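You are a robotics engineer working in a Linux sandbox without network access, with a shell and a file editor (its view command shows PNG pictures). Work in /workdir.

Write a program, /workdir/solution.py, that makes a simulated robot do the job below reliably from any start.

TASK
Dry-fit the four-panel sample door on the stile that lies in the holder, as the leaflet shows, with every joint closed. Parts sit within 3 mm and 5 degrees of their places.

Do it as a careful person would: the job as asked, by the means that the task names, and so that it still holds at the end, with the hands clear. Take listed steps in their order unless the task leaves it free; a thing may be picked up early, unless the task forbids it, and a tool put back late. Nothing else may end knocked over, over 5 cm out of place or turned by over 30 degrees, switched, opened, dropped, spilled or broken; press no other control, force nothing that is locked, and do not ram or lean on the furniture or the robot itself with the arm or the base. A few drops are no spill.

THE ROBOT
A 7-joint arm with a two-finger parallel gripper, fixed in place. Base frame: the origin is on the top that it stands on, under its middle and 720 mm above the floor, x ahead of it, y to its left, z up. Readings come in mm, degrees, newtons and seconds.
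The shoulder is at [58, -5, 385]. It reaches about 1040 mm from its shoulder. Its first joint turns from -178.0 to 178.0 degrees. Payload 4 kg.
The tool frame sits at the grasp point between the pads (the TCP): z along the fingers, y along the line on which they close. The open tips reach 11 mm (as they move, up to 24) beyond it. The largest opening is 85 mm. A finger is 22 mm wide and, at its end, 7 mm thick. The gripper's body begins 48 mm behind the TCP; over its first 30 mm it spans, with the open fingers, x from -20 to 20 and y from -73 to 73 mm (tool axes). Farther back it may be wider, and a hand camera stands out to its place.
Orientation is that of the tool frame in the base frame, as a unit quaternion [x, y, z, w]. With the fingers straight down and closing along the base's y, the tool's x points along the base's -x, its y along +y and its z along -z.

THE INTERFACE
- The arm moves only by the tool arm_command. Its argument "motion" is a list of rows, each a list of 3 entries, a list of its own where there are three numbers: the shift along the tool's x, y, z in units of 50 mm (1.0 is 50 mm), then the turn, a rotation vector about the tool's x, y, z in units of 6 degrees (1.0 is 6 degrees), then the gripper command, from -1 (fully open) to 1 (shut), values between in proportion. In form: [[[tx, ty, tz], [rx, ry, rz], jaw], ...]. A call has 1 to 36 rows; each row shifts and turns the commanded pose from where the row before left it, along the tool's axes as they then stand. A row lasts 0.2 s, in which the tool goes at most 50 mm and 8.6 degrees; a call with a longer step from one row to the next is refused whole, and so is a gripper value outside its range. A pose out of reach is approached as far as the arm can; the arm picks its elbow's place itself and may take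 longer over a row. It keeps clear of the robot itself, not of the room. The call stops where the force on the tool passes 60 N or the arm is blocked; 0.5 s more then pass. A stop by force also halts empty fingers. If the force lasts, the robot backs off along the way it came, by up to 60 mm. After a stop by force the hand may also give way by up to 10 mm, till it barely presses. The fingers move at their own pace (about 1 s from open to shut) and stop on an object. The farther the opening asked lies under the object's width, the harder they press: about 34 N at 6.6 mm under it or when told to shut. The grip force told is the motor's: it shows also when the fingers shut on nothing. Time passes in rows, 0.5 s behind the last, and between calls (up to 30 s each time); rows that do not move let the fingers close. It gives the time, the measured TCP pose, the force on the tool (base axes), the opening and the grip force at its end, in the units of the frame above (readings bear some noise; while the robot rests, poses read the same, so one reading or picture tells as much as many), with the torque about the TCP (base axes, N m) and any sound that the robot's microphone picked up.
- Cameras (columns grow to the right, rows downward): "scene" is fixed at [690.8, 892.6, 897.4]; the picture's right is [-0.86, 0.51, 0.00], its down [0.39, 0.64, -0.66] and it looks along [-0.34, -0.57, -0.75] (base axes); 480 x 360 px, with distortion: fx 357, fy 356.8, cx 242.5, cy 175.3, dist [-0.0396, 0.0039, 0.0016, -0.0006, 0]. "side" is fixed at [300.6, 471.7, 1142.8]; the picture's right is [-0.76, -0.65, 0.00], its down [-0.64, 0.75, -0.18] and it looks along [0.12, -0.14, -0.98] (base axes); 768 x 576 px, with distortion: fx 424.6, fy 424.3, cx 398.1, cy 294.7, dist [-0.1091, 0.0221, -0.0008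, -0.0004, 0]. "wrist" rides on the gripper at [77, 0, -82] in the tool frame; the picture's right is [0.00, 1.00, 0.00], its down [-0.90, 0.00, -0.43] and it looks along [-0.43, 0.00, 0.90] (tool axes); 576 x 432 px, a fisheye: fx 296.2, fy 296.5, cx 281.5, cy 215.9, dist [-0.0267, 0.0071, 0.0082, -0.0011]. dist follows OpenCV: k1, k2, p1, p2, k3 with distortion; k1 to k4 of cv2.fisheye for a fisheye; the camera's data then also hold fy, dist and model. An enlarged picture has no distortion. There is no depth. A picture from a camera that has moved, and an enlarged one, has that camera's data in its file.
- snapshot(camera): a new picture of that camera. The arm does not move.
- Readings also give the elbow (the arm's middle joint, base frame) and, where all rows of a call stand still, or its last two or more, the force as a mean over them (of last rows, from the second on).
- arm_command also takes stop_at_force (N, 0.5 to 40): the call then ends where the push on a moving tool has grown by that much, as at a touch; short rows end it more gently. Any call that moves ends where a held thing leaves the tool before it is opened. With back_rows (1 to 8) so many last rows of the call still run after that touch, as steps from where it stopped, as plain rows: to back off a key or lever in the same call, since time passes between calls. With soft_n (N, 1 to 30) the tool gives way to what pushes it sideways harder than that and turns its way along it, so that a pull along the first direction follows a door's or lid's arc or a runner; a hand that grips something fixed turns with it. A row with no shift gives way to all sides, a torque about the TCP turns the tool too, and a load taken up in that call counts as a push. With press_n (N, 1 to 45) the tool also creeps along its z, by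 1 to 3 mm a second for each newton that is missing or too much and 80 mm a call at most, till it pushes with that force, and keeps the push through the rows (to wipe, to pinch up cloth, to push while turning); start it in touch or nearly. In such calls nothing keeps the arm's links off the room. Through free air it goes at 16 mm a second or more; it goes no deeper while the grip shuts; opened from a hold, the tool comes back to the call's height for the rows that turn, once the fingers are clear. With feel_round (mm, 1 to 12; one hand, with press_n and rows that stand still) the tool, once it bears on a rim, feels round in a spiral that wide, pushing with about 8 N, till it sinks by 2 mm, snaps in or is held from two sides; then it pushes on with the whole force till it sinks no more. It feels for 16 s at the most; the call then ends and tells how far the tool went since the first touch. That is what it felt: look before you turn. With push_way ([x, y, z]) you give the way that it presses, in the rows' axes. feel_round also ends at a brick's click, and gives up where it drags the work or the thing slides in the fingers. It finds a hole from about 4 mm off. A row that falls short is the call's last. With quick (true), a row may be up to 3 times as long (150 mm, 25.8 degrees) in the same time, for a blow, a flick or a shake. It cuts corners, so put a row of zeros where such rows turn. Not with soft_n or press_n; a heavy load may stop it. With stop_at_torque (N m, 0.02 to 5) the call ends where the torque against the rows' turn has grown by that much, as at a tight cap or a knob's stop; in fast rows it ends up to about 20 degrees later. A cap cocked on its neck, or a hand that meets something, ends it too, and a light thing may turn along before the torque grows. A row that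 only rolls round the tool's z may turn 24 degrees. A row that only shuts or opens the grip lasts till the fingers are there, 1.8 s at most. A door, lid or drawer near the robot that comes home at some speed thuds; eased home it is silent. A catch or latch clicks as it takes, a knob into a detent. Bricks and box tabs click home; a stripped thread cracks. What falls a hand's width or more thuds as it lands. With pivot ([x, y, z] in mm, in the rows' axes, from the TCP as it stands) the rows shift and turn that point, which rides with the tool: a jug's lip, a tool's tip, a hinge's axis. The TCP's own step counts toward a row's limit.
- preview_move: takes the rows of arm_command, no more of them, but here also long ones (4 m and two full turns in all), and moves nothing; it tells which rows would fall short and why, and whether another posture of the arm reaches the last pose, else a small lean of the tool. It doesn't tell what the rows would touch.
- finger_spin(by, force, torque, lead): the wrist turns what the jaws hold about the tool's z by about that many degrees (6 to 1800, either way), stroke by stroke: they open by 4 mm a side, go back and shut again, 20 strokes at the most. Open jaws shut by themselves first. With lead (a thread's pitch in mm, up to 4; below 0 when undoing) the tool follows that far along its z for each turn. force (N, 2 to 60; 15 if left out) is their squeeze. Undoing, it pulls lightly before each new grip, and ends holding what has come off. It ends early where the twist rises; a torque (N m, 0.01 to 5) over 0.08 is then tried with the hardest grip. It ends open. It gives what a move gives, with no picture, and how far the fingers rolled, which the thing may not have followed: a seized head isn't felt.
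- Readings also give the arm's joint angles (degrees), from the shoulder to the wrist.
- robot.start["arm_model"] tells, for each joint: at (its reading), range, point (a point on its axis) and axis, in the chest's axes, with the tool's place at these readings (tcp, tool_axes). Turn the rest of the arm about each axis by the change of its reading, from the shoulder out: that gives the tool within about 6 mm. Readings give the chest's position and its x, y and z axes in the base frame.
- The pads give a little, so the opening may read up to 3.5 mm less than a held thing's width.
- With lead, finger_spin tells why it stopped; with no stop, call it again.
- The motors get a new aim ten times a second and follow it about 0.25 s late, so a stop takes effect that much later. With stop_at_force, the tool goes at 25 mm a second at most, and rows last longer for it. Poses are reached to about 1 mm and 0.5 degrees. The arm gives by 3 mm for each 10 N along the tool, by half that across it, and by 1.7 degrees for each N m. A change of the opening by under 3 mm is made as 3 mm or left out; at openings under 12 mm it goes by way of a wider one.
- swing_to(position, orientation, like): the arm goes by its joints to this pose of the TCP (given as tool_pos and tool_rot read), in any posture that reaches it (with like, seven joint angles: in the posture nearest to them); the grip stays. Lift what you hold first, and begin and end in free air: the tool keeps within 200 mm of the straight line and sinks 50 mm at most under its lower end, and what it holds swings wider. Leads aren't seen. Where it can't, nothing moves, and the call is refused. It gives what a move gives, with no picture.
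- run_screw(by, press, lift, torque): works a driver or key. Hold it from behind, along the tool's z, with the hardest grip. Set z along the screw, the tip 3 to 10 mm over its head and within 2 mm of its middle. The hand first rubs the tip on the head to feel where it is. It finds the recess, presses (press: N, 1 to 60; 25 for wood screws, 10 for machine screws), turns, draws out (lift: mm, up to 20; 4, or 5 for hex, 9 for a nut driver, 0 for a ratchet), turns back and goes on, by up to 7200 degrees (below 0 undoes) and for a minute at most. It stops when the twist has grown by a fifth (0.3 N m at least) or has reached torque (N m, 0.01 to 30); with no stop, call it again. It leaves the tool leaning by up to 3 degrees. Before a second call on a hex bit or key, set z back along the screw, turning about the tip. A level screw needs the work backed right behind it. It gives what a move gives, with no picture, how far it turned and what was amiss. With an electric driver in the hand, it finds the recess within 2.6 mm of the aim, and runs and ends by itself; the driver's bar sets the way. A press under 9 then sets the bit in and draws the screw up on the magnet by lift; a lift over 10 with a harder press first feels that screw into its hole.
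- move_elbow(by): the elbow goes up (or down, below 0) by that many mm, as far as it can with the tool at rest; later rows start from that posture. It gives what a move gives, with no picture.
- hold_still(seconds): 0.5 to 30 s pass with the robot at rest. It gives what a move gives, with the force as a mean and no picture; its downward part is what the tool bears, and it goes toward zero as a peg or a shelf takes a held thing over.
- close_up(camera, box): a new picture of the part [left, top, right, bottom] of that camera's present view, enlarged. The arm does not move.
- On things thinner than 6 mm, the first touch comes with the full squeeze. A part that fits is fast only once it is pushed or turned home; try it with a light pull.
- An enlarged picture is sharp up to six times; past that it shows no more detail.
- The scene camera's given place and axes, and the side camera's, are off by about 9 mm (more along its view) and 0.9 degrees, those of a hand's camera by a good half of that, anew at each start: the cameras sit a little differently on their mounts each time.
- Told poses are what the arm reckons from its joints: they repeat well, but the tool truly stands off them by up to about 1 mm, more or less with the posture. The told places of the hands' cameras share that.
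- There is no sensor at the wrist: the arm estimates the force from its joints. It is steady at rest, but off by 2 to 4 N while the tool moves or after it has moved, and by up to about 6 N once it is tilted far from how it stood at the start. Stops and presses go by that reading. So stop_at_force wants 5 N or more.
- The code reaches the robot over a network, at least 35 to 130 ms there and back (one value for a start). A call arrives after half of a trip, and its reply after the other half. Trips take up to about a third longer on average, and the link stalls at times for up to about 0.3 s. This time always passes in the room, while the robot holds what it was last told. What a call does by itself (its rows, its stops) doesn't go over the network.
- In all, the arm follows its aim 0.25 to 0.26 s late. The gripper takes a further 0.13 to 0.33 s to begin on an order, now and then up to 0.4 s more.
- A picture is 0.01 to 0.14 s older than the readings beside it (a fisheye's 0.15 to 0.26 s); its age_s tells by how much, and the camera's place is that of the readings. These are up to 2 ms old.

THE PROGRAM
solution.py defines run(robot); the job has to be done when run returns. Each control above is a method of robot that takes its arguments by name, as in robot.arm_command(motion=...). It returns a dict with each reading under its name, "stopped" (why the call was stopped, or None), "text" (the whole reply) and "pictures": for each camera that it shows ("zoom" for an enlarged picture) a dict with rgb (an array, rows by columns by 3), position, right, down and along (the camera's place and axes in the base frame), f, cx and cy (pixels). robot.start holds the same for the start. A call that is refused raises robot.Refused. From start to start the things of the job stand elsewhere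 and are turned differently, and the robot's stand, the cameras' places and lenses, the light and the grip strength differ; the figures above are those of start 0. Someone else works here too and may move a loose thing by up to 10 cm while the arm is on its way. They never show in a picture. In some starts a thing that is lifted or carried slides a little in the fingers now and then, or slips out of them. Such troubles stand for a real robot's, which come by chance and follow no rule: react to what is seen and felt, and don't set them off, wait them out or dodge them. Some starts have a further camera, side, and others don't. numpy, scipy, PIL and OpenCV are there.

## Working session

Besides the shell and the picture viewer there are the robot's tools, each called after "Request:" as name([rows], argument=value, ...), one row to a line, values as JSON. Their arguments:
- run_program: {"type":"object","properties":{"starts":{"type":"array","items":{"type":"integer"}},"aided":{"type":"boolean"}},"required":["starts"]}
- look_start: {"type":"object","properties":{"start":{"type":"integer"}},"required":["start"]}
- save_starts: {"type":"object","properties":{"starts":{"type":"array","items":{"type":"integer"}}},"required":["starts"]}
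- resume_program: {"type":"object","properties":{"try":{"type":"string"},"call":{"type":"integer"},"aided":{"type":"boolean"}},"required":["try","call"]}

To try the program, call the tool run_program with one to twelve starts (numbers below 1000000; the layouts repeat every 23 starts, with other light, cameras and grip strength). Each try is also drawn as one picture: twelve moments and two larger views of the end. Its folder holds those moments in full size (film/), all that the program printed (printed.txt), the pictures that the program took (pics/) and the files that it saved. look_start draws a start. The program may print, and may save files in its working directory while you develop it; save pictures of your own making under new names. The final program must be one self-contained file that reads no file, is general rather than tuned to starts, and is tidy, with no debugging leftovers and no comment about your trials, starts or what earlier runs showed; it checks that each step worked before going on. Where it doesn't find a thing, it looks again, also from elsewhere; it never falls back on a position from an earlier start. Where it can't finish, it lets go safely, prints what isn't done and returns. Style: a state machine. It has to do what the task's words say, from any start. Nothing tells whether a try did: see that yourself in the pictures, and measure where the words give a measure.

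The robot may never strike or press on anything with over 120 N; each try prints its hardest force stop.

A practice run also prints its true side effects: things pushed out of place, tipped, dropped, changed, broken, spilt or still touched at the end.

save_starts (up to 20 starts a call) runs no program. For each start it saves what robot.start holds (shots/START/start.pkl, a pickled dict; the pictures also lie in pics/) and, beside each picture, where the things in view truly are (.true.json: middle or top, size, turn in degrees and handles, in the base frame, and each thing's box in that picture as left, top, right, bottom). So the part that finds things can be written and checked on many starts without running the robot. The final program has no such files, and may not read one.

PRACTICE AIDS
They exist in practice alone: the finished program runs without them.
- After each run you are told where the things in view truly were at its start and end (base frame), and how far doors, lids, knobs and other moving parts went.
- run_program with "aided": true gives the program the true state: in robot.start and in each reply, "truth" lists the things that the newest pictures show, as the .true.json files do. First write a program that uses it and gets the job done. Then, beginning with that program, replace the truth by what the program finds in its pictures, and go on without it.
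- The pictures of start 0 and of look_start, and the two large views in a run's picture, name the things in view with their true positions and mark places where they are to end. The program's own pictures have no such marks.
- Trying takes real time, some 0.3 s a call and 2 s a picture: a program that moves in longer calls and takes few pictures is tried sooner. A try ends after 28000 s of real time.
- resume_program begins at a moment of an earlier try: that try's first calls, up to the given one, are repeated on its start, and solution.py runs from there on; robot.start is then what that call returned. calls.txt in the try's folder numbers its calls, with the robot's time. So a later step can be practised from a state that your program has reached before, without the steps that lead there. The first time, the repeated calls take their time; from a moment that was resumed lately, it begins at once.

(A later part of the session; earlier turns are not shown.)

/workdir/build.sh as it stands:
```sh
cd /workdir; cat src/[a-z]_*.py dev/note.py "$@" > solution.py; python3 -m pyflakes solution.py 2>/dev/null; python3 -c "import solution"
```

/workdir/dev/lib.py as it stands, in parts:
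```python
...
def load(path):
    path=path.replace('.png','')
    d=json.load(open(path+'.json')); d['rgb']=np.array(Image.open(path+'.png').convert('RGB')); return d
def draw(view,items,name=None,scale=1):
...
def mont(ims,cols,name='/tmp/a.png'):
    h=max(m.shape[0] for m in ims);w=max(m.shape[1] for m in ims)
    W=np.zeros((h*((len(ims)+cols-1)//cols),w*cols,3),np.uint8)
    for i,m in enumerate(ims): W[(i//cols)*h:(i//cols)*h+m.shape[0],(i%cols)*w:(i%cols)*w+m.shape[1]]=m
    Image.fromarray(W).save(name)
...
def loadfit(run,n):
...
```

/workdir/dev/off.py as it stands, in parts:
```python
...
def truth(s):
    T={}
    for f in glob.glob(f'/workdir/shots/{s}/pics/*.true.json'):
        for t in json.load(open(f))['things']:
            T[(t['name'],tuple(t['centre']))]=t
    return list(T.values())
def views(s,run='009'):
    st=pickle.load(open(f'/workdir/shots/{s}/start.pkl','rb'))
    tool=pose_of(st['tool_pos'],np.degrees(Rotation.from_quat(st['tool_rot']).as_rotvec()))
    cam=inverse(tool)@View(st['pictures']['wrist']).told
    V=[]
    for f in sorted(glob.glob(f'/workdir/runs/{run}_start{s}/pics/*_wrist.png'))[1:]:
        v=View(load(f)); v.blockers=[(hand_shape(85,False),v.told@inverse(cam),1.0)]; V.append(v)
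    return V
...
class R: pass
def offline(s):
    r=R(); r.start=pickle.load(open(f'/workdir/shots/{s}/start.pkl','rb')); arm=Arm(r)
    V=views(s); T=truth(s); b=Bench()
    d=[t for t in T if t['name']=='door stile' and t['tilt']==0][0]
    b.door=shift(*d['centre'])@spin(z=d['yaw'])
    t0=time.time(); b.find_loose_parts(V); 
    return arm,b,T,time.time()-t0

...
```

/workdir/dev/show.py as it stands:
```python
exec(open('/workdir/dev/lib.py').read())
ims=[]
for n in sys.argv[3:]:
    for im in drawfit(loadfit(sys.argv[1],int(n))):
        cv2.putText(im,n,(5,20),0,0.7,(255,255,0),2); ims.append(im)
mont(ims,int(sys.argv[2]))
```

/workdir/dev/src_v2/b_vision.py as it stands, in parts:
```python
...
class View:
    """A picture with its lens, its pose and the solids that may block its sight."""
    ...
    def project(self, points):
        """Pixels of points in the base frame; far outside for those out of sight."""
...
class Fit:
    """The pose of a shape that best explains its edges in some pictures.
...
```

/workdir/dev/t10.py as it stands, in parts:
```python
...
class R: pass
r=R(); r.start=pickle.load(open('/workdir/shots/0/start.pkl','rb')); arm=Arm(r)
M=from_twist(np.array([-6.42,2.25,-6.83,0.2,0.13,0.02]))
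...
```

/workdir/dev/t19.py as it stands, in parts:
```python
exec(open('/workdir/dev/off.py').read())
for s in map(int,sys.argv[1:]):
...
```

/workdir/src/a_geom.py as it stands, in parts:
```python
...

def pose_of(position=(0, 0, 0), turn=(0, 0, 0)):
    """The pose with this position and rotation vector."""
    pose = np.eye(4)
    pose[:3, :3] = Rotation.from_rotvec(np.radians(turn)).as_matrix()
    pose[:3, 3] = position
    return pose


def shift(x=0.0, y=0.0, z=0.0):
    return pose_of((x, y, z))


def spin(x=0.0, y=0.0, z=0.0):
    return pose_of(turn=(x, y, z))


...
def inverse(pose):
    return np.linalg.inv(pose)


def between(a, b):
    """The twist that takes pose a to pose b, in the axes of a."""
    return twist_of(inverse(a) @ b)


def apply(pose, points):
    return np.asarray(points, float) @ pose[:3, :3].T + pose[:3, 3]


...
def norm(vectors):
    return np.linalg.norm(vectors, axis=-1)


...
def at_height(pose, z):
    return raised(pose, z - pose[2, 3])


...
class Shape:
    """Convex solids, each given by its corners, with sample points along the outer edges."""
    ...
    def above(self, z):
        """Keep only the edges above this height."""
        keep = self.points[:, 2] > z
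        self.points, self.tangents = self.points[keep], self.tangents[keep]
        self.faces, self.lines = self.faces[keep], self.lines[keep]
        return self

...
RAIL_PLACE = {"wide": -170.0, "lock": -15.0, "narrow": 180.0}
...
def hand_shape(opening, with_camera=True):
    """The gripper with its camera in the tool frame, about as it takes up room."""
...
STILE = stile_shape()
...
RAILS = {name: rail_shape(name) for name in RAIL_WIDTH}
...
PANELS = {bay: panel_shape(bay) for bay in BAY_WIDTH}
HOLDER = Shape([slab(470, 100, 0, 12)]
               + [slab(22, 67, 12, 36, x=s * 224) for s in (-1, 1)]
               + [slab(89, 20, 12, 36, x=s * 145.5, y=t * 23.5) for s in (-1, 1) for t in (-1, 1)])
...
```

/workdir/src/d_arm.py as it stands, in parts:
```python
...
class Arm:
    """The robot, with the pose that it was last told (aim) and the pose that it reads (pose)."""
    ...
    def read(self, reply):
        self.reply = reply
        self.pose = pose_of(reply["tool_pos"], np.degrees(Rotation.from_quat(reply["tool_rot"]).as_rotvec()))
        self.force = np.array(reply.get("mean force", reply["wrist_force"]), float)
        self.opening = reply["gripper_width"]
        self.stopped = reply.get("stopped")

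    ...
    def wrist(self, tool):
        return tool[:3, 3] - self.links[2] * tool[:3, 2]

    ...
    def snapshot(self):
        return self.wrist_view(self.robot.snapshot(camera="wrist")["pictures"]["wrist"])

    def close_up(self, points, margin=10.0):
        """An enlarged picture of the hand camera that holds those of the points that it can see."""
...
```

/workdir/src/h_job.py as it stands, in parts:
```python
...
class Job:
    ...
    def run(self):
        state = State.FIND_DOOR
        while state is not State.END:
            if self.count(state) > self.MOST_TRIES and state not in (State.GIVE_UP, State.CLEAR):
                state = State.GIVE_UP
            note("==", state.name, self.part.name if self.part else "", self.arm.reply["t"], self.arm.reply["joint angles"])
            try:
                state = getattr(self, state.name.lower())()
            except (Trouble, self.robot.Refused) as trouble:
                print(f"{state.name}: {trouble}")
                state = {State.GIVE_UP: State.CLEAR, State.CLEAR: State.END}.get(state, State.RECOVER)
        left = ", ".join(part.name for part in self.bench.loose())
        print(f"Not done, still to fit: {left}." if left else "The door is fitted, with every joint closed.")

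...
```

```bash
cd /workdir; sed -n '28,72p;98,125p' runs/021_start0/log.txt | cut -c1-150 | sed 's/  */ /g'
```

```text
 fit [-1.14 1.51 1.24 0.03 0.19 0.05] sup [0.99 0.91 0.83 0.91 0.99 0.96] seen [61. 46. 19. 22. 21. 60.] score 0.96 #10
 in hand [-0.94 1.73 0.8 -0.08 0.1 -0.02]
== CARRY narrow rail (step 2) 71.5 [5.6, 30.5, 28.5, 119.2, -9.0, 50.9, 30.2]
== ALIGN narrow rail (step 2) 77.5 [64.9, 42.6, 15.1, 82.3, -26.0, 69.9, -40.1]
 fit [-0.08 -0.04 -0.07 -0.03 0.03 0.05] sup [0.98 0.8 0.84 0.79 0.95 0.91] seen [60. 45. 18. 21. 21. 60.] score 0.93 #11
 in hand [-1.02 1.69 0.73 -0.12 0.14 0.03]
 fit [-0.56 0.12 -0.21 -0.01 -0. 0. ] sup [1. 1. 1. 1. 1. 1.] seen [17. 84. 86. 58. 49. 48.] score 1.0 #12
 steer [ 0. 0. 36.3] [ 0.83 -0.08 0.29 0.06 -0.19 -0.47] [-0.4 0.9 -1.2]
 steer [ 0. 0. 36.3] [ 0.6 0.11 -0.21 0.17 -0.15 0. ] [-0.3 0.6 -0.8]
 square 1 [ 0.6 0.11 -0.21 0.17 -0.15 0. ]
 steer [ 0. 0. 32.3] [ 0.3 0.11 0.49 0.17 -0.15 0. ] [-0.1 0.7 -0.4]
== ENTER narrow rail (step 2) 81.5 [64.5, 43.7, 14.8, 83.1, -26.5, 68.0, -39.6]
 steer [ 0. 0. 28.8] [ 0.31 0.11 -0.11 0.17 -0.15 0. ] [ 0. 0.7 -0.6]
 steer [ 0. 0. 26.6] [ 0.21 0.11 -0.16 0.17 -0.15 0. ] [ 0.5 0.7 -1.1]
 steer [ 0. 0. 23.5] [ 0.01 0.01 -0.31 0.06 -0.15 0. ] [-0. 0.7 0.3]
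 steer [ 0. 0. 20.7] [ 0.11 0.21 -3.01 0.06 -0.26 -0.01] [-0.4 -0.2 5.4]
 steer [ 0. 0. 20.8] [-0.29 0.21 -2.91 0.06 -0.15 0. ] [-0.4 -0.1 5.7]
 steer [ 0. 0. 18.6] [-0.34 0.21 -5.16 0.06 -0.13 -0.11] [-0.7 -0.8 10.2]
 steer [ 0. 0. 18.4] [-0.44 0.31 -5.21 0.06 -0.13 -0.11] [-0.8 -1. 12.2]
 steer [ 0. 0. 18.3] [-0.54 0.41 -5.36 0.06 -0.13 -0.11] [-0.8 -0.9 12.3]
 steer [ 0. 0. 18.1] [-0.84 0.31 -5.31 0.06 -0.02 -0.09] [-0.7 -0.8 12.3]
 steer [ 0. 0. 18.] [-0.79 0.31 -5.45 0.17 0.19 0.06] [-0.8 0. 12. ]
 steer [ 0. 0. 17.8] [-0.79 0.31 -5.6 0.17 0.19 0.06] [-0.7 0.3 12. ]
 steer [ 0. 0. 17.7] [-0.79 0.31 -5.75 0.17 0.19 0.06] [-0.8 0.2 13.8]
 steer [ 0. 0. 15.5] [-1.14 0.41 -7.8 0.17 0.21 -0.06] [-1. -0.2 16.9]
 steer [ 0. 0. 12.7] [ -1.64 0.71 -10.6 0.28 0.43 -0.02] [-1. -0.2 20.6]
BLOCKED at [ 1.64 -0.71 23.3 -0.28 -0.43 0.02] [-1.05 -0.23 20.56] -0.45
== ALIGN narrow rail (step 2) 99.7 [64.3, 43.2, 14.5, 83.8, -26.3, 67.6, -39.5]
 fit [-0.13 -0.03 0.08 -0.03 0.2 0. ] sup [0.96 0.91 0.86 0.9 0.93 0.96] seen [60. 45. 18. 21. 21. 60.] score 0.94 #13
 in hand [-1.16 1.66 0.82 -0.15 0.34 0.03]
 fit [-0.5 0.19 -0.16 -0.01 -0. 0.01] sup [1. 1. 1. 1. 1. 1.] seen [16. 74. 76. 52. 43. 42.] score 1.0 #14
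 steer [ 0. 0. 36.3] [ 0.68 -0.24 0.67 0.09 -0.22 -0.09] [ 1.3 -0. -0.4]
 square 0 [ 0.68 -0.24 0.67 0.09 -0.22 -0.09]
 steer [ 0. 0. 32.3] [ 0.78 -0.24 -0.13 0.09 -0.22 -0.09] [ 0.8 -0.6 0. ]
== ENTER narrow rail (step 2) 102.4 [64.2, 43.5, 14.4, 83.4, -26.3, 67.7, -39.6]
 steer [ 0. 0. 28.8] [ 0.68 -0.14 0.07 0.09 -0.22 -0.09] [-0.1 -0.3 -0.2]
 steer [ 0. 0. 26.6] [-0.12 0.46 -0.08 0.09 -0.22 -0.09] [-0. -0.1 -0. ]
 steer [ 0. 0. 26.4] [-0.12 0.46 -0.23 0.09 -0.22 -0.09] [-0.1 -0.1 0. ]
 steer [ 0. 0. 26.3] [ 0.78 -0.04 -0.28 0.09 -0.22 -0.09] [ 0.1 0.4 -0.2]
 steer [ 0. 0. 26.1] [-0.62 -0.34 -0.03 0.09 -0.22 -0.09] [ 0.1 0.9 -0.6]
 steer [ 0. 0. 26.] [-0.32 0.56 0.02 0.09 -0.22 -0.09] [ 0.1 0.9 -0.6]
 steer [ 0. 0. 25.8] [ 0.68 0.16 -0.03 0.09 -0.22 -0.09] [ 0. 0.3 -0.4]
 steer [ 0. 0. 25.7] [-0.02 -0.84 0.12 0.09 -0.22 -0.09] [ 0. 0.3 -0.1]
 steer [ 0. 0. 23.5] [-0.52 -0.44 0.17 0.09 -0.22 -0.09] [0.4 0.3 0.1]
 steer [ 0. 0. 20.7] [ 0.51 -1.13 0.07 0.09 -0.15 -0.55] [ 0.2 -1. 0.4]
== ALIGN lock rail (step 2) 149.1 [46.6, 33.0, 14.6, 107.2, -24.0, 67.2, -17.0]
 fit [-0.06 -0.03 -0.01 -0.03 0.03 0.01] sup [0.99 0.94 0.95 0.92 0.97 0.98] seen [75. 64. 26. 45. 25. 35.] score 0.97 #20
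 in hand [-0.8 0.89 0.48 0.13 -0.11 -0.45]
 fit [ 0.03 0.14 -0.18 -0.01 0.01 -0.05] sup [0.75 1. 1. 1. 1. 1. ] seen [ 2. 147. 172. 93. 46. 46.] score 1.0 #21
 steer [ 0. 0. 36.3] [-0.82 1. 0.04 0.32 0.11 -0.51] [-0.8 1.4 -1.9]
 steer [ 0. 0. 36.3] [ 0.44 -0.05 0.33 -0.04 -0.37 -0.51] [-0.8 1.6 -1.4]
 steer [ 0. 0. 36.3] [ 0.54 0.19 -0.66 0.32 0.08 0.07] [-0.1 1.7 -2.2]
 square 2 [ 0.54 0.19 -0.66 0.32 0.08 0.07]
 steer [ 0. 0. 32.3] [ 0.34 0.29 -0.06 0.32 0.08 0.07] [ 0.5 1. -2.2]
== ENTER lock rail (step 2) 154.4 [46.1, 34.7, 14.3, 107.5, -24.7, 65.4, -16.3]
 steer [ 0. 0. 28.8] [-0.46 -0.31 0.24 0.32 0.08 0.07] [ 0.2 1.4 -1.6]
 steer [ 0. 0. 26.6] [-0.26 0.19 -0.21 0.32 0.08 0.07] [ 0.4 1.5 -1.3]
 steer [ 0. 0. 23.5] [-0.46 0.29 -0.36 0.32 0.08 0.07] [0.2 1.7 0.5]
 steer [ 0. 0. 20.7] [-0.55 0.2 -3.06 0.21 0.08 0.07] [-0.2 1.2 7.8]
BLOCKED at [ 0.55 -0.2 23.76 -0.21 -0.08 -0.07] [-0.23 1.21 7.85] -2.18
== ALIGN lock rail (step 2) 160.9 [46.1, 33.4, 14.3, 107.0, -24.1, 66.9, -17.3]
 fit [-0.01 -0.01 -0. -0.02 0.01 0.01] sup [0.98 0.95 0.95 0.95 0.95 0.98] seen [75. 64. 25. 45. 25. 34.] score 0.96 #22
 in hand [-0.82 0.88 0.48 0.11 -0.11 -0.44]
 fit [ 0.37 0.16 -0.22 -0.02 0.01 -0.06] sup [1. 1. 1. 1. 1. 1.] seen [ 1. 138. 159. 90. 44. 45.] score 1.0 #23
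 steer [ 0. 0. 36.3] [-0.07 0.37 -0.3 0.23 -0.01 -0.56] [-0. 1.4 -1.3]
 steer [ 0. 0. 36.3] [-0.46 0.47 -0.3 0.22 0.1 -0.53] [-0.1 1.4 -1.2]
 steer [ 0. 0. 36.3] [ 0.79 -0.12 -0.01 0. -0.37 -0.06] [-0.2 1.4 -0.7]
 square 2 [ 0.79 -0.12 -0.01 0. -0.37 -0.06]
 steer [ 0. 0. 32.3] [ 0.79 -0.32 0.59 0. -0.37 -0.06] [-0.3 1.1 -1. ]
== ENTER lock rail (step 2) 166.2 [46.1, 35.1, 14.0, 106.9, -24.4, 65.8, -17.0]
 steer [ 0. 0. 28.8] [ 0.09 -0.32 -0.31 0. -0.37 -0.06] [-0.1 1.7 -0.6]
 steer [ 0. 0. 26.6] [ 0.19 -0.12 -0.16 0. -0.37 -0.06] [-0.6 1.2 -0.8]
 steer [ 0. 0. 23.5] [-0.01 -0.39 -0.01 -0.13 -0.37 -0.06] [-0.6 1. -0.7]
```

```bash
cd /workdir; sed -n '258,375p' runs/021_start0/log.txt | cut -c1-150 | sed 's/  */ /g'
```

```text
opening 16.0 force [ 0.4 -0.62 0.94] off [ 0.35 -0.12 -0.43 -0.27 -0.14 -0.12]
 fit [-0.15 -0.85 0.4 -0.94 0.08 -0.07] sup [1. 0.9 0.96 0.87 0.97 0.88] seen [ 4. 137. 19. 101. 9. 48.] score 0.92 #47
 in hand [-0.27 -0.83 -0.17 -0.64 -0.06 -0.09]
== CARRY long panel (step 3) 327.2 [85.2, 73.7, 25.7, 37.8, -15.5, 88.8, -149.4]
== ALIGN long panel (step 3) 331.6 [86.8, 33.7, 34.6, 89.5, -6.7, 78.4, -141.6]
 fit [-0.35 0.14 0.62 0.15 0.76 -0.11] sup [0.98 0.9 0.94 0.9 0.93 0.85] seen [ 4. 137. 18. 102. 11. 49.] score 0.9 #48
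 in hand [-0.62 -0.68 0.45 -0.49 0.7 -0.21]
 fit [ 1.22 -0.23 -0.94 -0.01 -0.01 0. ] sup [0.87 0.79 0.81 0.78 0.89 0.72] seen [12. 48. 13. 40. 10. 24.] score 0.81 #49
 steer [ 0. 0. 184.3] [ 0.2 0.04 -0.03 -0.08 0.08 -0.2 ] [ 1. 0.8 -1.3]
 square 0 [ 0.2 0.04 -0.03 -0.08 0.08 -0.2 ]
 steer [ 0. 0. 180.3] [ 0.18 0.04 0.14 -0.03 0. -0.03] [ 0.9 0.5 -1.3]
== ENTER long panel (step 3) 334.5 [86.8, 33.6, 34.3, 92.5, -7.4, 74.1, -141.5]
 steer [ 0. 0. 164.3] [ 0.47 -0.26 0.35 -0.03 0. -0.03] [ 1.1 -0.2 -0.3]
 steer [ -2. 0. 155.5] [-0.12 0.54 0.17 -0.08 0.08 -0.2 ] [ 0.4 0. -0.3]
 steer [ -2. 0. 153.2] [ 0.07 0.52 -0.2 -0. 0. -0.19] [-0.1 -0.3 -0. ]
 steer [ -2. 0. 153.1] [ 0.17 -0.96 0.05 -0.03 0. -0.03] [ 0.1 -0.8 0.2]
 steer [ -2. 0. 153.] [ 0.07 0.42 -0. -0. 0. -0.19] [ 0.8 -0.7 -0.7]
 steer [ -2. 0. 152.8] [-0.11 0.26 -0.03 -0.11 0.08 -0.04] [ 0.8 -0.7 -0.7]
 steer [ -2. 0. 150.2] [ 0.18 0.06 0.17 -0.11 0.08 -0.04] [ 0.4 0.1 -1.4]
 steer [ -2. 0. 147.4] [ 0.12 -0.24 -0.43 -0.11 -0.24 -0.04] [ 0.5 -0.5 0.3]
 steer [ 1.3 0. 147.2] [ 0.03 -0.28 -0.56 -0. -0.16 -0.19] [-0.4 0.7 -0.7]
 steer [ 1.3 0. 144.2] [ 1.16 0.06 -0.94 0.06 -0.57 -0.1 ] [-0.8 0.5 0.6]
 steer [ 1.3 0. 141.4] [ 0.56 -0.28 0.05 0.22 -0.57 -0.07] [-0.5 0.7 1.1]
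 steer [ 0. 0. 141.] [-0.82 0.17 -0.58 0.2 -0.31 0.02] [-0.2 -2. 2.3]
 fit [-0.44 -0.13 2.36 0.44 4.39 0.22] sup [0.64 0.87 0.81 0.86 0.93 0.86] seen [ 3. 146. 13. 108. 33. 50.] score 0.86 #50
 in hand [-1.03 -0.78 2.81 -0.04 5.08 -0.01]
BLOCKED at [ -2.3 -0.03 144.06 0.24 4.7 0.19] [-0.15 -2.04 2.29] -1.28
== ALIGN long panel (step 3) 352.8 [86.7, 34.5, 34.3, 89.4, -6.5, 78.4, -142.1]
 fit [ 0. 0.18 -0.72 0.21 -0.96 -0.1 ] sup [0.97 0.9 0.95 0.88 0.91 0.85] seen [ 3. 141. 15. 106. 31. 49.] score 0.9 #51
 in hand [-1.09 -0.61 2.09 0.17 4.12 -0.12]
 fit [ 1.09 -0.48 -0.81 -0.01 -0.01 -0. ] sup [0.93 0.74 0.89 0.73 0.94 0.72] seen [12. 47. 12. 40. 10. 22.] score 0.79 #52
 steer [ 0. 0. 184.3] [-0.05 0.07 0.45 0.04 -0.21 -0.06] [-0.3 0.4 -1.3]
 square 0 [-0.05 0.07 0.45 0.04 -0.21 -0.06]
 steer [ 0. 0. 180.3] [ 0.05 -0.13 0.15 0.04 -0.21 -0.06] [ 0.5 0.7 -1.5]
== ENTER long panel (step 3) 355.6 [86.1, 36.0, 33.9, 89.4, -7.0, 77.9, -141.6]
 steer [ 0. 0. 164.3] [-0.05 0.27 0.55 0.04 -0.21 -0.06] [-0. 0.2 -1.4]
 steer [ -2. 0. 155.5] [ 0.34 0.47 -0.35 0.04 -0.21 -0.06] [ 1.6 -0.4 -0.6]
 steer [ -2. 0. 153.2] [ 0.04 0.17 0. 0.04 -0.21 -0.06] [ 1.4 -0.7 -0.4]
 steer [ -2. 0. 150.2] [ 0.44 0.27 -0.15 0.04 -0.21 -0.06] [ 1.2 0.3 -0.6]
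 steer [ -2. 0. 147.4] [ 0.34 0.07 -0.65 0.04 -0.21 -0.06] [ 1.4 -0.1 0.6]
 steer [ 1.3 0. 147.2] [ 0.51 -0.12 -0.85 0.36 -0.37 0.01] [1.2 0.7 0.8]
 steer [ 1.3 0. 147.1] [ 0. 0.35 -0.63 0.3 -0.47 -0.09] [0.6 0.8 1.5]
 steer [ 1.3 0. 147. ] [ 0. 0.35 -0.78 0.3 -0.47 -0.09] [0.4 0.8 1.6]
 steer [ 1.3 0. 144.2] [ 0.18 0.19 -0.43 0.31 -0.45 -0.17] [0.4 1.3 1.6]
 steer [ 1.3 0. 141.4] [ 0.48 0.19 -0.73 0.31 -0.45 -0.17] [0.5 0.4 2.2]
 steer [ 0. 0. 141.] [-0.52 -0.32 -0.55 0.31 -0.33 -0.17] [ 0.3 -0.8 1.9]
 fit [-0.38 -0.14 1.84 -0.09 4.26 0.09] sup [0.91 0.86 0.89 0.85 0.9 0.84] seen [ 3. 137. 11. 105. 32. 50.] score 0.87 #53
 in hand [-1.34 -0.75 3.95 0.08 8.38 -0.01]
BLOCKED at [ -2.46 0.12 143.5 -0.41 4.59 0.25] [ 0.3 -0.81 1.87] -1.49
== ALIGN long panel (step 3) 372.6 [86.0, 37.2, 33.9, 85.9, -6.1, 82.7, -142.0]
 fit [-0.36 0.1 0.88 0.08 1.32 -0.1 ] sup [0.97 0.88 0.95 0.88 0.94 0.86] seen [ 3. 135. 10. 103. 32. 51.] score 0.88 #54
 in hand [-1.57 -0.65 4.87 0.15 9.7 -0.12]
 fit [ 1.14 -0.6 -0.27 0.01 -0.01 -0. ] sup [0.75 0.86 0.82 0.84 0.76 0.89] seen [12. 42. 12. 35. 10. 18.] score 0.85 #55
 steer [ 0. 0.9 184.3] [ 0.27 0.47 -0.12 0.02 -0.15 0.02] [ 0.6 0.1 -1.1]
 square 0 [ 0.27 0.47 -0.12 0.02 -0.15 0.02]
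 steer [ 0. 0.9 180.3] [ 0.36 0.07 -0.62 0.02 -0.15 0.02] [-0.5 0.7 -0.2]
== ENTER long panel (step 3) 375.6 [86.0, 40.2, 33.7, 84.3, -5.8, 84.0, -142.6]
 steer [ 0. 0.9 164.3] [ 0.26 -0.33 -0.22 0.02 -0.15 0.02] [ 0. 1. -0.]
 steer [ -2. 0.9 155.5] [-0.55 -0.14 0.08 0.02 -0.15 0.02] [ 0.2 0.3 -1.9]
 steer [ -2. 0.9 153.2] [-0.05 -0.04 -0.37 0.02 -0.15 0.02] [-0.5 0.1 -1.6]
 steer [ -2. 0.9 150.2] [-0.21 0.18 -0.55 0.12 0.11 -0.03] [-1.4 0. 1.5]
 steer [ -2. 0.9 147.4] [-0.07 -0.22 -2.61 0.12 0.27 -0.03] [-0.7 0.4 6.5]
 steer [ 1.3 0.9 147.5] [ 1.69 -0.09 -2.84 0. 0.11 -0.23] [-0.6 1.9 7.2]
 steer [ 1.3 0.9 147.2] [ 1.39 -0.26 -3.03 0.06 0.01 -0.13] [-0.8 2.6 9. ]
 steer [ 1.3 0.9 147.1] [ 1.05 -0.4 -3.22 -0.09 -0.15 -0.17] [-0.7 3.4 10.9]
 steer [ 1.3 0.9 147. ] [ 0.85 -0.4 -3.27 -0.09 -0.15 -0.17] [-0.6 3.2 11.1]
 steer [ 1.3 0.9 146.8] [ 0.85 -0.4 -3.42 -0.09 -0.15 -0.17] [-0.6 3. 11. ]
 steer [ 1.3 0.9 146.6] [ 0.83 -0.33 -3.49 -0.02 -0.22 -0.15] [-0.6 2.9 10.8]
 steer [ 1.3 0.9 146.5] [ 0.85 0.2 -3.62 -0.09 -0.15 -0.17] [-0.2 3.1 10.9]
 steer [ 1.3 0.9 146.3] [ 0.85 0.3 -3.77 -0.09 -0.15 -0.17] [-0.2 3.1 10.8]
 steer [ 1.3 0.9 144.2] [ 0.85 -0.1 -5.62 -0.09 -0.15 -0.17] [-1.1 2.3 15.1]
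 steer [ 1.3 0.9 141.4] [ 0.95 -0.02 -8.45 -0.19 -0.24 -0.12] [-1. 1.4 21.8]
BLOCKED at [ 0.35 0.92 149.85 0.19 2.45 0.12] [-0.98 1.43 21.81] -0.18
== ALIGN long panel (step 3) 396.9 [86.1, 39.6, 33.7, 84.8, -5.5, 84.0, -142.6]
 fit [-0.11 0.08 0.23 0.11 -0.43 -0.04] sup [0.91 0.86 0.92 0.86 0.92 0.83] seen [ 3. 135. 11. 103. 32. 50.] score 0.86 #56
 in hand [-1.64 -0.58 5.12 0.26 9.27 -0.17]
 fit [ 0.27 -0.24 -0.07 -0. -0. -0. ] sup [0.65 0.93 0.72 0.91 0.68 0.94] seen [ 7. 36. 6. 29. 6. 16.] score 0.89 #57
 steer [ 0. -0.9 184.3] [ 0.45 -0.58 0.04 -0.08 0.27 0.07] [ 0.6 0.6 -2. ]
 square 0 [ 0.45 -0.58 0.04 -0.08 0.27 0.07]
 steer [ 0. -0.9 180.3] [-0.05 0.02 -0.56 -0.08 0.27 0.07] [ 0.6 0.7 -1.6]
== ENTER long panel (step 3) 399.5 [86.2, 40.0, 33.6, 84.7, -5.7, 83.8, -142.8]
 steer [ 0. -0.9 164.3] [ 0.05 0.52 -0.06 -0.08 0.27 0.07] [ 0.9 0. -1.6]
 steer [ -2. -0.9 155.5] [ 0.75 0.32 0.04 -0.08 0.27 0.07] [ 0.6 0.8 -1. ]
 steer [ -2. -0.9 153.2] [ 0.24 0.02 -0.01 -0.08 0.27 0.07] [-0.1 0.5 -1.3]
 steer [ -2. -0.9 150.2] [ 0.44 0.02 0.04 -0.08 0.27 0.07] [ 0.3 0.4 -1.2]
 steer [ -2. -0.9 147.4] [ 0.44 0.19 -0.82 0. -0.32 0.09] [ 0.1 -0.1 1. ]
 steer [ 1.3 -0.9 147.2] [ 0.79 -0.21 -1.02 0. -0.47 0.09] [-0.4 1. 0.3]
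 steer [ 1.3 -0.9 147.1] [ 0.47 0.23 -0.82 0.02 -0.65 0.01] [0.1 1.4 1.3]
 steer [ 1.3 -0.9 147. ] [ 0.47 0.23 -0.97 0.02 -0.65 0.01] [0.1 1.5 1.4]
 steer [ 1.3 -0.9 146.8] [-0.21 0.06 -0.4 -0.05 -0.57 -0.01] [-0.2 1.4 1.1]
 steer [ 1.3 -0.9 144.2] [ 0.27 0.13 -0.62 0.02 -0.65 0.01] [0. 0.5 1.6]
 steer [ 1.3 -0.9 141.4] [-0.13 -0.77 0.08 0.02 -0.65 0.01] [-0.8 1. 1.9]
 steer [ 0. -0.9 141. ] [-1.07 0.28 0.36 0.18 -0.34 0.05] [ 0.2 -0.6 2.1]
 fit [-0.27 -0.18 1.58 -0.16 3.98 0.14] sup [0.64 0.87 0.77 0.87 0.84 0.84] seen [ 3. 125. 9. 98. 25. 50.] score 0.87 #58
 in hand [-1.65 -0.76 6.72 0.11 13.25 -0.01]
BLOCKED at [ -1.64 -1.45 142.32 -0.34 4.32 0.08] [ 0.19 -0.63 2.1 ] -1.65
== ALIGN long panel (step 3) 417.7 [86.0, 40.6, 33.7, 81.9, -4.9, 87.7, -142.9]
 fit [-0.12 0.08 0.53 0.07 0.92 -0.08] sup [0.91 0.87 0.92 0.87 0.91 0.84] seen [ 3. 124. 9. 96. 23. 51.] score 0.87 #59
 in hand [-1.64 -0.68 7.26 0.17 14.16 -0.09]
 fit [ 0.57 -0.49 -0.01 0. -0. -0. ] sup [0.62 0.92 0.69 0.9 0.61 0.94] seen [ 7. 37. 6. 31. 6. 15.] score 0.89 #60
 steer [ 0. 0. 184.3] [ 1.08 -0.27 -0.75 0.19 -0.28 -0.03] [ 0.2 -0.6 -1. ]
 square 0 [ 1.08 -0.27 -0.75 0.19 -0.28 -0.03]
 steer [ 0. 0. 180.3] [ 0.48 0.03 -0.35 0.19 -0.28 -0.03] [-0.1 0.7 -1.1]
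== ENTER long panel (step 3) 420.5 [85.8, 43.5, 33.4, 80.6, -4.8, 88.5, -143.3]
 steer [ 0. 0. 164.3] [ 0.28 0.33 -0.45 0.19 -0.28 -0.03] [ 0.7 1.1 -0.5]
 steer [ -2. 0. 155.5] [-0.23 -0.38 0.15 0.19 -0.28 -0.03] [ 0. 1.2 -0.9]
 steer [ -2. 0. 153.2] [ 0.37 0.12 0.2 0.19 -0.28 -0.03] [ 0.5 0.8 -1.7]
 steer [ -2. 0. 153.1] [ 0.37 0.12 -0.05 0.19 -0.28 -0.03] [ 0.5 0.7 -1.6]
 steer [ -2. 0. 153.] [-0.33 -0.58 0.1 0.19 -0.28 -0.03] [ 0.2 0.5 -1.3]
 steer [ -2. 0. 152.8] [ 0.17 0.22 -0.15 0.19 -0.28 -0.03] [ 0.2 -0.1 -0.8]
 steer [ -2. 0. 150.2] [-0.03 0.42 -0.15 0.19 -0.28 -0.03] [ 0.4 0.2 -0.2]
 steer [ -2. 0. 147.4] [-0.23 0.32 -0.35 0.19 -0.28 -0.03] [ 0.8 -0.3 -0.8]
 steer [ 1.3 0. 147.2] [-0.63 0.22 -0.1 0.19 -0.28 -0.03] [ 0.7 -0.6 -1.1]
 steer [ 1.3 0. 147.1] [ 0.07 0.02 -0.05 0.19 -0.28 -0.03] [ 0.7 -1.2 -1.5]
 steer [ 1.3 0. 144.2] [ 0.27 -0.18 -0.15 0.19 -0.28 -0.03] [ 0.1 -0.2 -1.7]
 steer [ 1.3 0. 141.4] [ 0.17 0.02 0.25 0.19 -0.28 -0.03] [-0.2 0. -1.4]
 steer [ 0. 0. 141.] [-0.02 -0.02 -0.21 0.04 -0.28 -0.08] [ 0.5 1. -2.5]
 fit [-0.13 0.01 0.49 -0.05 0.54 -0.04] sup [1. 0.88 0.93 0.86 0.94 0.89] seen [ 3. 123. 8. 95. 22. 51.] score 0.88 #61
```

```bash
cd /workdir; python3 dev/show.py 021_start0 3 11 12 48 49 50 61; sed -n '250,257p' runs/021_start0/log.txt | cut -c1-170 | sed 's/  */ /g'
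```

```text
 fit [ 0.37 -0.12 0.24 0.21 0.07 0.02] sup [0.63 0.88 0.87 0.82 0.88 0.89] seen [ 18. 132. 136. 96. 48. 49.] score 0.85 #44
gap [0.31 0.17]
== CHOOSE short panel (step 3) 311.2 [19.5, 38.1, -0.9, 85.0, -9.7, 85.6, -17.1]
== APPROACH long panel (step 3) 311.2 [19.5, 38.1, -0.9, 85.0, -9.7, 85.6, -17.1]
plan 18.4 [ 16. 0. 26. 177. -0. 31.] 1 aside 0 short 6 seat [266. 356. 79. 0. 0. -90.] tilts 19.733086212278486 19.98867732032204
 fit [ 1.27 -0.08 -0.08 -0.2 -0.04 0.2 ] sup [1. 0.89 0.99 0.84 0.99 0.89] seen [ 7. 314. 5. 204. 4. 98.] score 0.9 #45
== GRASP long panel (step 3) 317.5 [84.0, 67.0, 27.4, 26.9, -14.6, 105.9, -149.3]
 fit [ 0.53 -0.17 -0.1 -0.06 -0.02 -0.05] sup [1. 0.9 0.96 0.85 0.97 0.89] seen [ 4. 229. 36. 156. 6. 62.] score 0.91 #46
```

View /tmp/a.png

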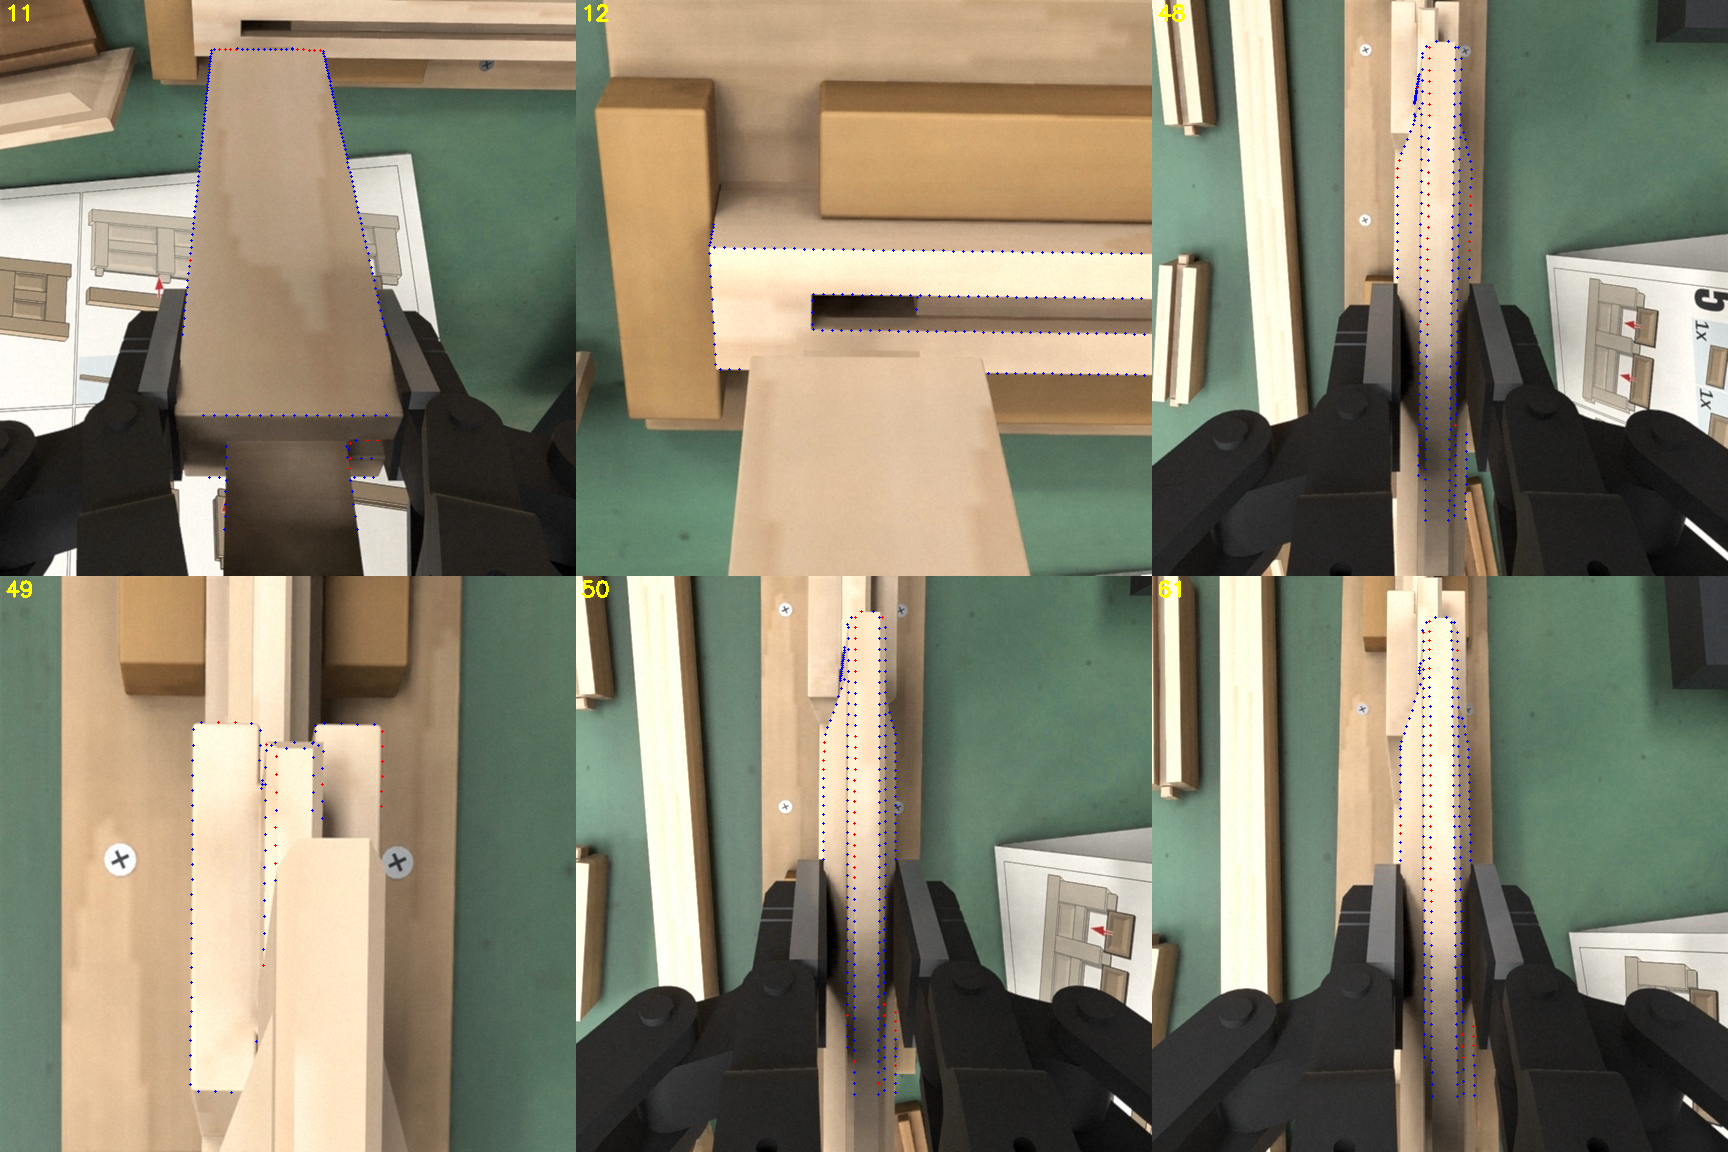

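```bash
cd /workdir; cat > dev/t20.py <<'E'
exec(open('/workdir/dev/off.py').read())
import re
r=R(); r.start=pickle.load(open('/workdir/shots/0/start.pkl','rb')); arm=Arm(r); print(arm.links,arm.limits.tolist())
def fk(j):
    T=shift(*arm.shoulder)@spin(z=j[0])@spin(y=j[1]); e=apply(T,(0,0,arm.links[0]))
    T=T@shift(z=arm.links[0])@spin(z=-j[2])@spin(y=j[3]); w=apply(T,(0,0,arm.links[1])); return e,w
print(fk(r.start['joint angles']),r.start['elbow'],arm.wrist(arm.pose))
for run in sys.argv[1:]:
  out=[]
  for l in open(f'/workdir/runs/{run}/log.txt'):
    if l.startswith('=='):
        j=eval(l[l.index('['):]); e,w=fk(j); d=(w-arm.shoulder)[:2]; d/=norm(d); side=np.cross(np.r_[d,0],e-arm.shoulder)[2]
        out.append(int(side))
  print(run,out[:14],min(out),max(out))
for s in range(12):
    st=pickle.load(open(f'/workdir/shots/{s}/start.pkl','rb')); d=[t for t in truth(s) if t['name']=='door stile' and t['tilt']==0][0]
    D=shift(*d['centre'])@spin(z=d['yaw'])
    print(s,{k:apply(inverse(D),v['position']).round().tolist() for k,v in st['pictures'].items() if k!='wrist'},st['joint angles'],round(st['pictures']['scene']['f']))
E
python3 dev/t20.py 020_start1 020_start4 021_start0 021_start2 021_start5; grep -n -i "blocked" runs/018_start11/calls.txt | cut -c1-200; sed -n 1,5p runs/021_start3/calls.txt | cut -c1-200
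```

```text
[420.84 314.4  309.5 ] [[-175.0, 175.0], [-126.0, 126.0], [-175.0, 175.0], [2.0, 145.0], [-175.0, 175.0], [-117.0, 117.0], [-175.0, 175.0]]
(array([ 305.23, -124.31,  703.48]), array([550.19,  50.31, 612.09])) [298.0, -130.0, 706.8] [540.68  50.   618.7 ]
020_start1 [7, -4, 0, 29, 29, 81, 95, 88, 93, 93, 93, 87, 50, 50] -34 104
020_start4 [-13, -3, 0, 37, 37, 126, 135, 101, 102, 100, 100, 103, 103, 97] -38 145
021_start0 [-148, -66, -6, 1, 1, 72, 76, 42, 42, 41, 41, 40, 40, 41] -148 100
021_start2 [60, -10, 163, 172, 172, 181, 182, 200, 204, 205, 205, 198, 130, 130] -307 205
021_start5 [99, -78, 311, 215, 215, 236, 237, 261, 261, 263, 263, 251, 135, 135] -307 311
0 {'scene': [623.0, -426.0, 865.0], 'side': [202.0, -36.0, 1111.0]} [-26.9, 40.8, -58.2, 86.0, 35.5, 73.0, 144.5] 357
1 {'scene': [519.0, -268.0, 937.0], 'side': [-81.0, -292.0, 1073.0]} [101.1, 36.5, 3.1, 79.6, -2.1, 64.0, 82.3] 304
2 {'scene': [1086.0, -1078.0, 1197.0], 'side': [50.0, -494.0, 1085.0]} [-16.0, 28.1, 28.5, 80.3, -13.4, 75.0, -135.0] 471
3 {'scene': [779.0, -319.0, 718.0], 'side': [395.0, -454.0, 1377.0]} [-24.8, 42.0, -59.9, 86.1, 37.1, 73.4, 140.5] 363
4 {'scene': [643.0, -391.0, 856.0], 'side': [81.0, -530.0, 1420.0]} [93.7, 25.3, -6.2, 89.2, 2.9, 65.5, 79.6] 376
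5 {'scene': [-482.0, -638.0, 753.0], 'side': [345.0, 36.0, 1418.0]} [10.6, 30.3, 46.1, 81.7, -21.9, 77.1, -143.6] 367
6 {'scene': [751.0, -490.0, 700.0], 'side': [127.0, 47.0, 1145.0]} [-0.7, 40.3, -37.7, 84.5, 26.1, 64.1, 138.2] 377
7 {'scene': [735.0, -420.0, 747.0], 'side': [49.0, -455.0, 1072.0]} [-39.0, 37.0, 6.6, 80.9, -4.4, 62.3, -133.7] 402
8 {'scene': [-587.0, -533.0, 675.0], 'side': [243.0, -410.0, 1033.0]} [92.3, 33.2, -9.2, 87.4, 5.8, 59.9, 76.9] 414
9 {'scene': [849.0, -371.0, 643.0], 'side': [114.0, -347.0, 1126.0]} [16.4, 41.7, -23.3, 72.9, 16.4, 68.6, 139.7] 409
10 {'scene': [-521.0, -477.0, 869.0], 'side': [303.0, -379.0, 1430.0]} [34.5, 30.2, -9.1, 76.2, 4.7, 74.0, 136.3] 341
11 {'scene': [707.0, -569.0, 746.0], 'side': [-103.0, -420.0, 1101.0]} [81.0, 21.9, -6.2, 88.1, 2.5, 70.1, 92.5] 378
1 0.1 s snapshot
2 7.1 s arm_command
3 7.2 s snapshot
4 10.4 s arm_command
5 10.6 s snapshot
```

```bash
cd /workdir; awk '$2>345 && $2<354' runs/021_start0/calls.txt; awk '$2>84 && $2<90' runs/021_start0/calls.txt
cat > dev/x_zoom.py <<'E'

def run(robot):
    tool=pose_of(robot.start["tool_pos"], np.degrees(Rotation.from_quat(robot.start["tool_rot"]).as_rotvec()))
    for cam in ("scene","side"):
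        v=View(robot.snapshot(camera=cam)["pictures"][cam])
        u=v.project(np.array([tool[:3,3]+(0,0,-ZOFF)]))[0]; w=v.size/12
        robot.close_up(camera=cam,box=np.r_[u-w,u+w].round().tolist())
ZOFF=35
E
sh build.sh dev/x_zoom.py
```

```text
235 345.7 s arm_command
236 346.8 s arm_command
237 348.0 s arm_command
238 349.3 s arm_command
239 349.4 s close_up
240 352.8 s arm_command
241 352.9 s close_up
242 353.0 s close_up
44 85.0 s arm_command
45 86.2 s arm_command
46 87.3 s arm_command
47 88.5 s arm_command
48 89.6 s arm_command
```

Request:
resume_program(try="021_start0", call=239)

```text
start 0: the program ran to its end; ended at 350 s after 4 calls; force stops 0; side effects: pd panel long1 is still touched; picture: runs/022_start0/film.png
truly, at the start (base frame, mm): door stile middle [368.0, 292.0, 20.0], turned 93.0 degrees; wide door rail middle [223.0, -103.0, 104.0], turned 92.0 degrees; lock rail middle [423.0, -96.0, 104.0], turned 92.0 degrees; narrow door rail middle [323.0, -99.0, 104.0], turned 92.0 degrees; short raised panel middle [395.0, 632.0, 47.0], turned 101.0 degrees; short raised panel middle [277.0, 609.0, 47.0], turned 101.0 degrees; short muntin middle [433.0, 411.0, 15.0], turned 85.0 degrees; long raised panel middle [336.0, 621.0, 47.0], turned 101.0 degrees; long raised panel middle [218.0, 597.0, 47.0], turned 101.0 degrees; long muntin middle [428.0, 190.0, 15.0], turned 95.0 degrees; door stile middle [265.0, 270.0, 32.0], turned 90.0 degrees; rail block middle [323.0, -99.0, 17.0], turned 92.0 degrees
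truly, at the end (base frame, mm): door stile middle [368.0, 292.0, 20.0], turned 93.0 degrees; wide door rail middle [266.0, 101.0, 122.0], turned 90.0 degrees; lock rail middle [266.0, 256.0, 122.0], turned 90.0 degrees; narrow door rail middle [266.0, 451.0, 122.0], turned 91.0 degrees; short raised panel middle [266.0, 181.0, 79.0], turned -90.0 degrees; short raised panel middle [277.0, 609.0, 47.0], turned 101.0 degrees; short muntin middle [433.0, 411.0, 15.0], turned 85.0 degrees; long raised panel middle [336.0, 621.0, 47.0], turned 101.0 degrees; long raised panel middle [267.0, 356.0, 221.0], turned 90.0 degrees; long muntin middle [428.0, 190.0, 15.0], turned 95.0 degrees; door stile middle [265.0, 271.0, 32.0], turned 90.0 degrees; leaflet middle [45.0, 552.0, 133.0], turned 97.0 degrees; panel stand middle [306.0, 615.0, 10.0], turned 101.0 degrees
```

```bash
cd /workdir; ls runs/022_start0/pics | tail; python3 - <<'E'
exec(open('/workdir/dev/lib.py').read())
f=sorted(glob.glob('/workdir/runs/022_start0/pics/*zoom.png'))[-2:]
mont([cv2.resize(np.array(Image.open(x).convert('RGB')),(860,645),interpolation=cv2.INTER_CUBIC) for x in f],2); print([Image.open(x).size for x in f])
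E
```

```text
274_zoom.json
274_zoom.png
275_scene.json
275_scene.png
276_zoom.json
276_zoom.png
277_side.json
277_side.png
278_zoom.json
278_zoom.png
[(480, 358), (768, 576)]
```

View /tmp/a.png

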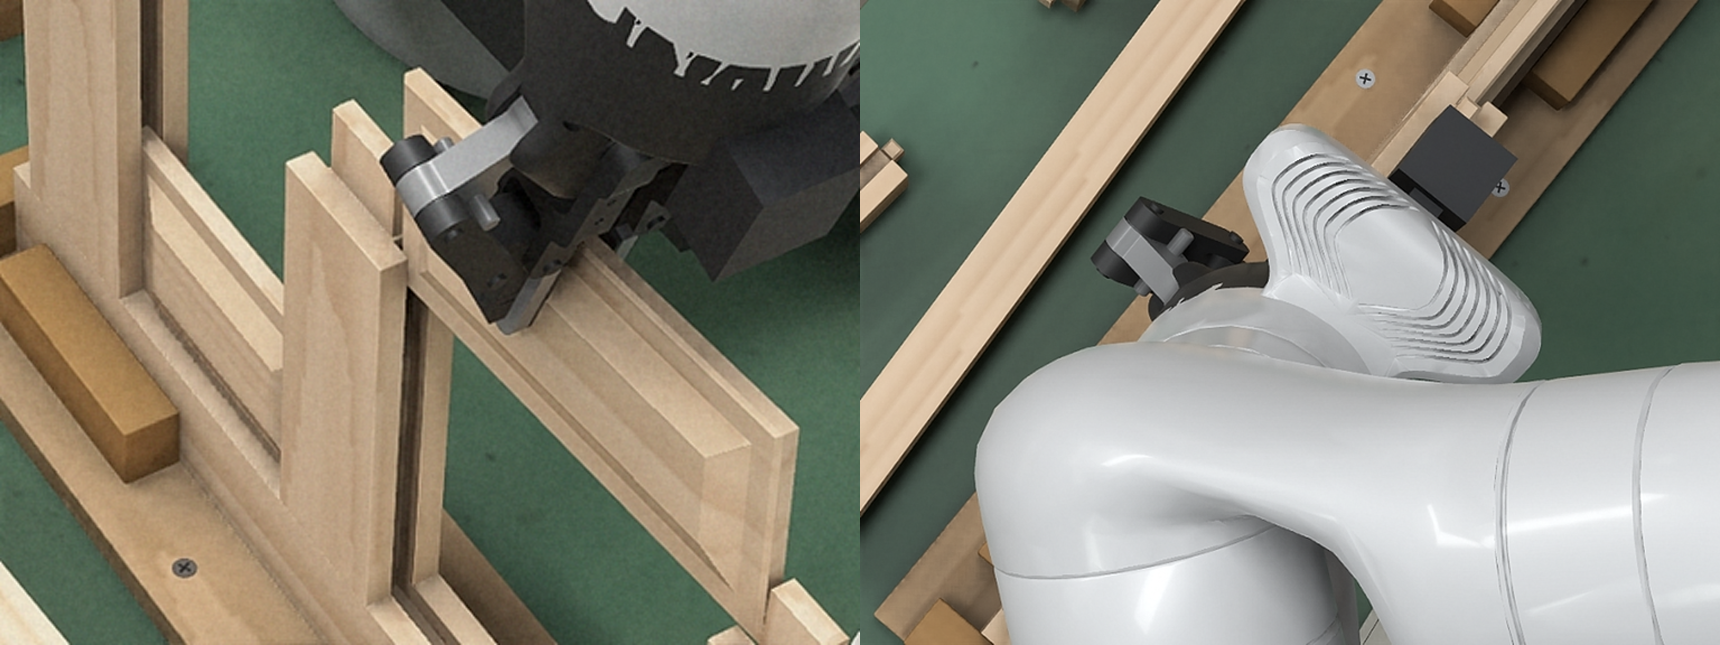

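```bash
cd /workdir; cat > dev/t21.py <<'E'
exec(open('/workdir/dev/off.py').read())
d=loadfit('021_start0',50); r=loadfit('021_start0',49)
door=r['guess']; v=View(load('/workdir/runs/022_start0/pics/276_zoom'))
w=d['views'][0]; tool=w.blockers[0][1]
v.blockers=[(hand_shape(16),tool,1.0)]
t0=time.time()
FR=Shape([s for s in STILE.solids]+[s+(x,0,90) for n,x in RAIL_PLACE.items() for s in RAILS[n].solids]).above(6); print(time.time()-t0)
others=[(d['shape'],d['pose']),(PANELS['short'],door@shift(-90,0,47)),(HOLDER,at_height(door,0))]
f=Fit([v],FR,door,(10,10,10,.7,.7,.7),others,pivot=(0,0,120)); print(between(door,f.pose),f.score,f.count,np.sqrt(np.diag(f.covariance)))
v.pose=door@inverse(f.pose)@v.pose
print('rails in wrist',between(door,r['pose']))
w.pose=door@inverse(r['pose'])@w.pose
g=door@inverse(r['pose'])@d['pose']
for vs in ([w],[v],[w,v]):
    p=Fit(vs,d['shape'],g,(2,2,2,1,2,1),[(FR,door)]); print(p.score,p.count,'corners',apply(inverse(door)@p.pose,[(82,0,-35.25),(-82,0,-35.25)]).round(2).tolist(),np.sqrt(np.diag(p.covariance)))
a=draw(v,[(FR,door),(d['shape'],p.pose)]+others[1:],scale=2)
mont([a],1)
E
python3 dev/t21.py
```

```text
0.032114267349243164
[  8.86  37.29 -15.32   0.72  -0.12  -1.57] 0.8478718444871474 636 [1.49 1.   1.88 0.06 0.09 0.08]
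rails in wrist [ 1.22 -0.23 -0.94 -0.01 -0.01  0.  ]
0.8695372478836033 248 corners [[6.49, -1.55, 148.84], [169.75, -0.94, 164.37]] [0.38 0.14 0.89 0.16 0.93 0.1 ]
0.9879924187319472 441 corners [[7.55, -2.26, 148.96], [171.09, -1.19, 161.23]] [1.04 0.79 1.17 0.13 0.17 0.12]
0.9178136003517197 693 corners [[6.58, -1.48, 147.78], [170.13, -0.52, 159.88]] [0.19 0.08 0.15 0.08 0.12 0.05]
```

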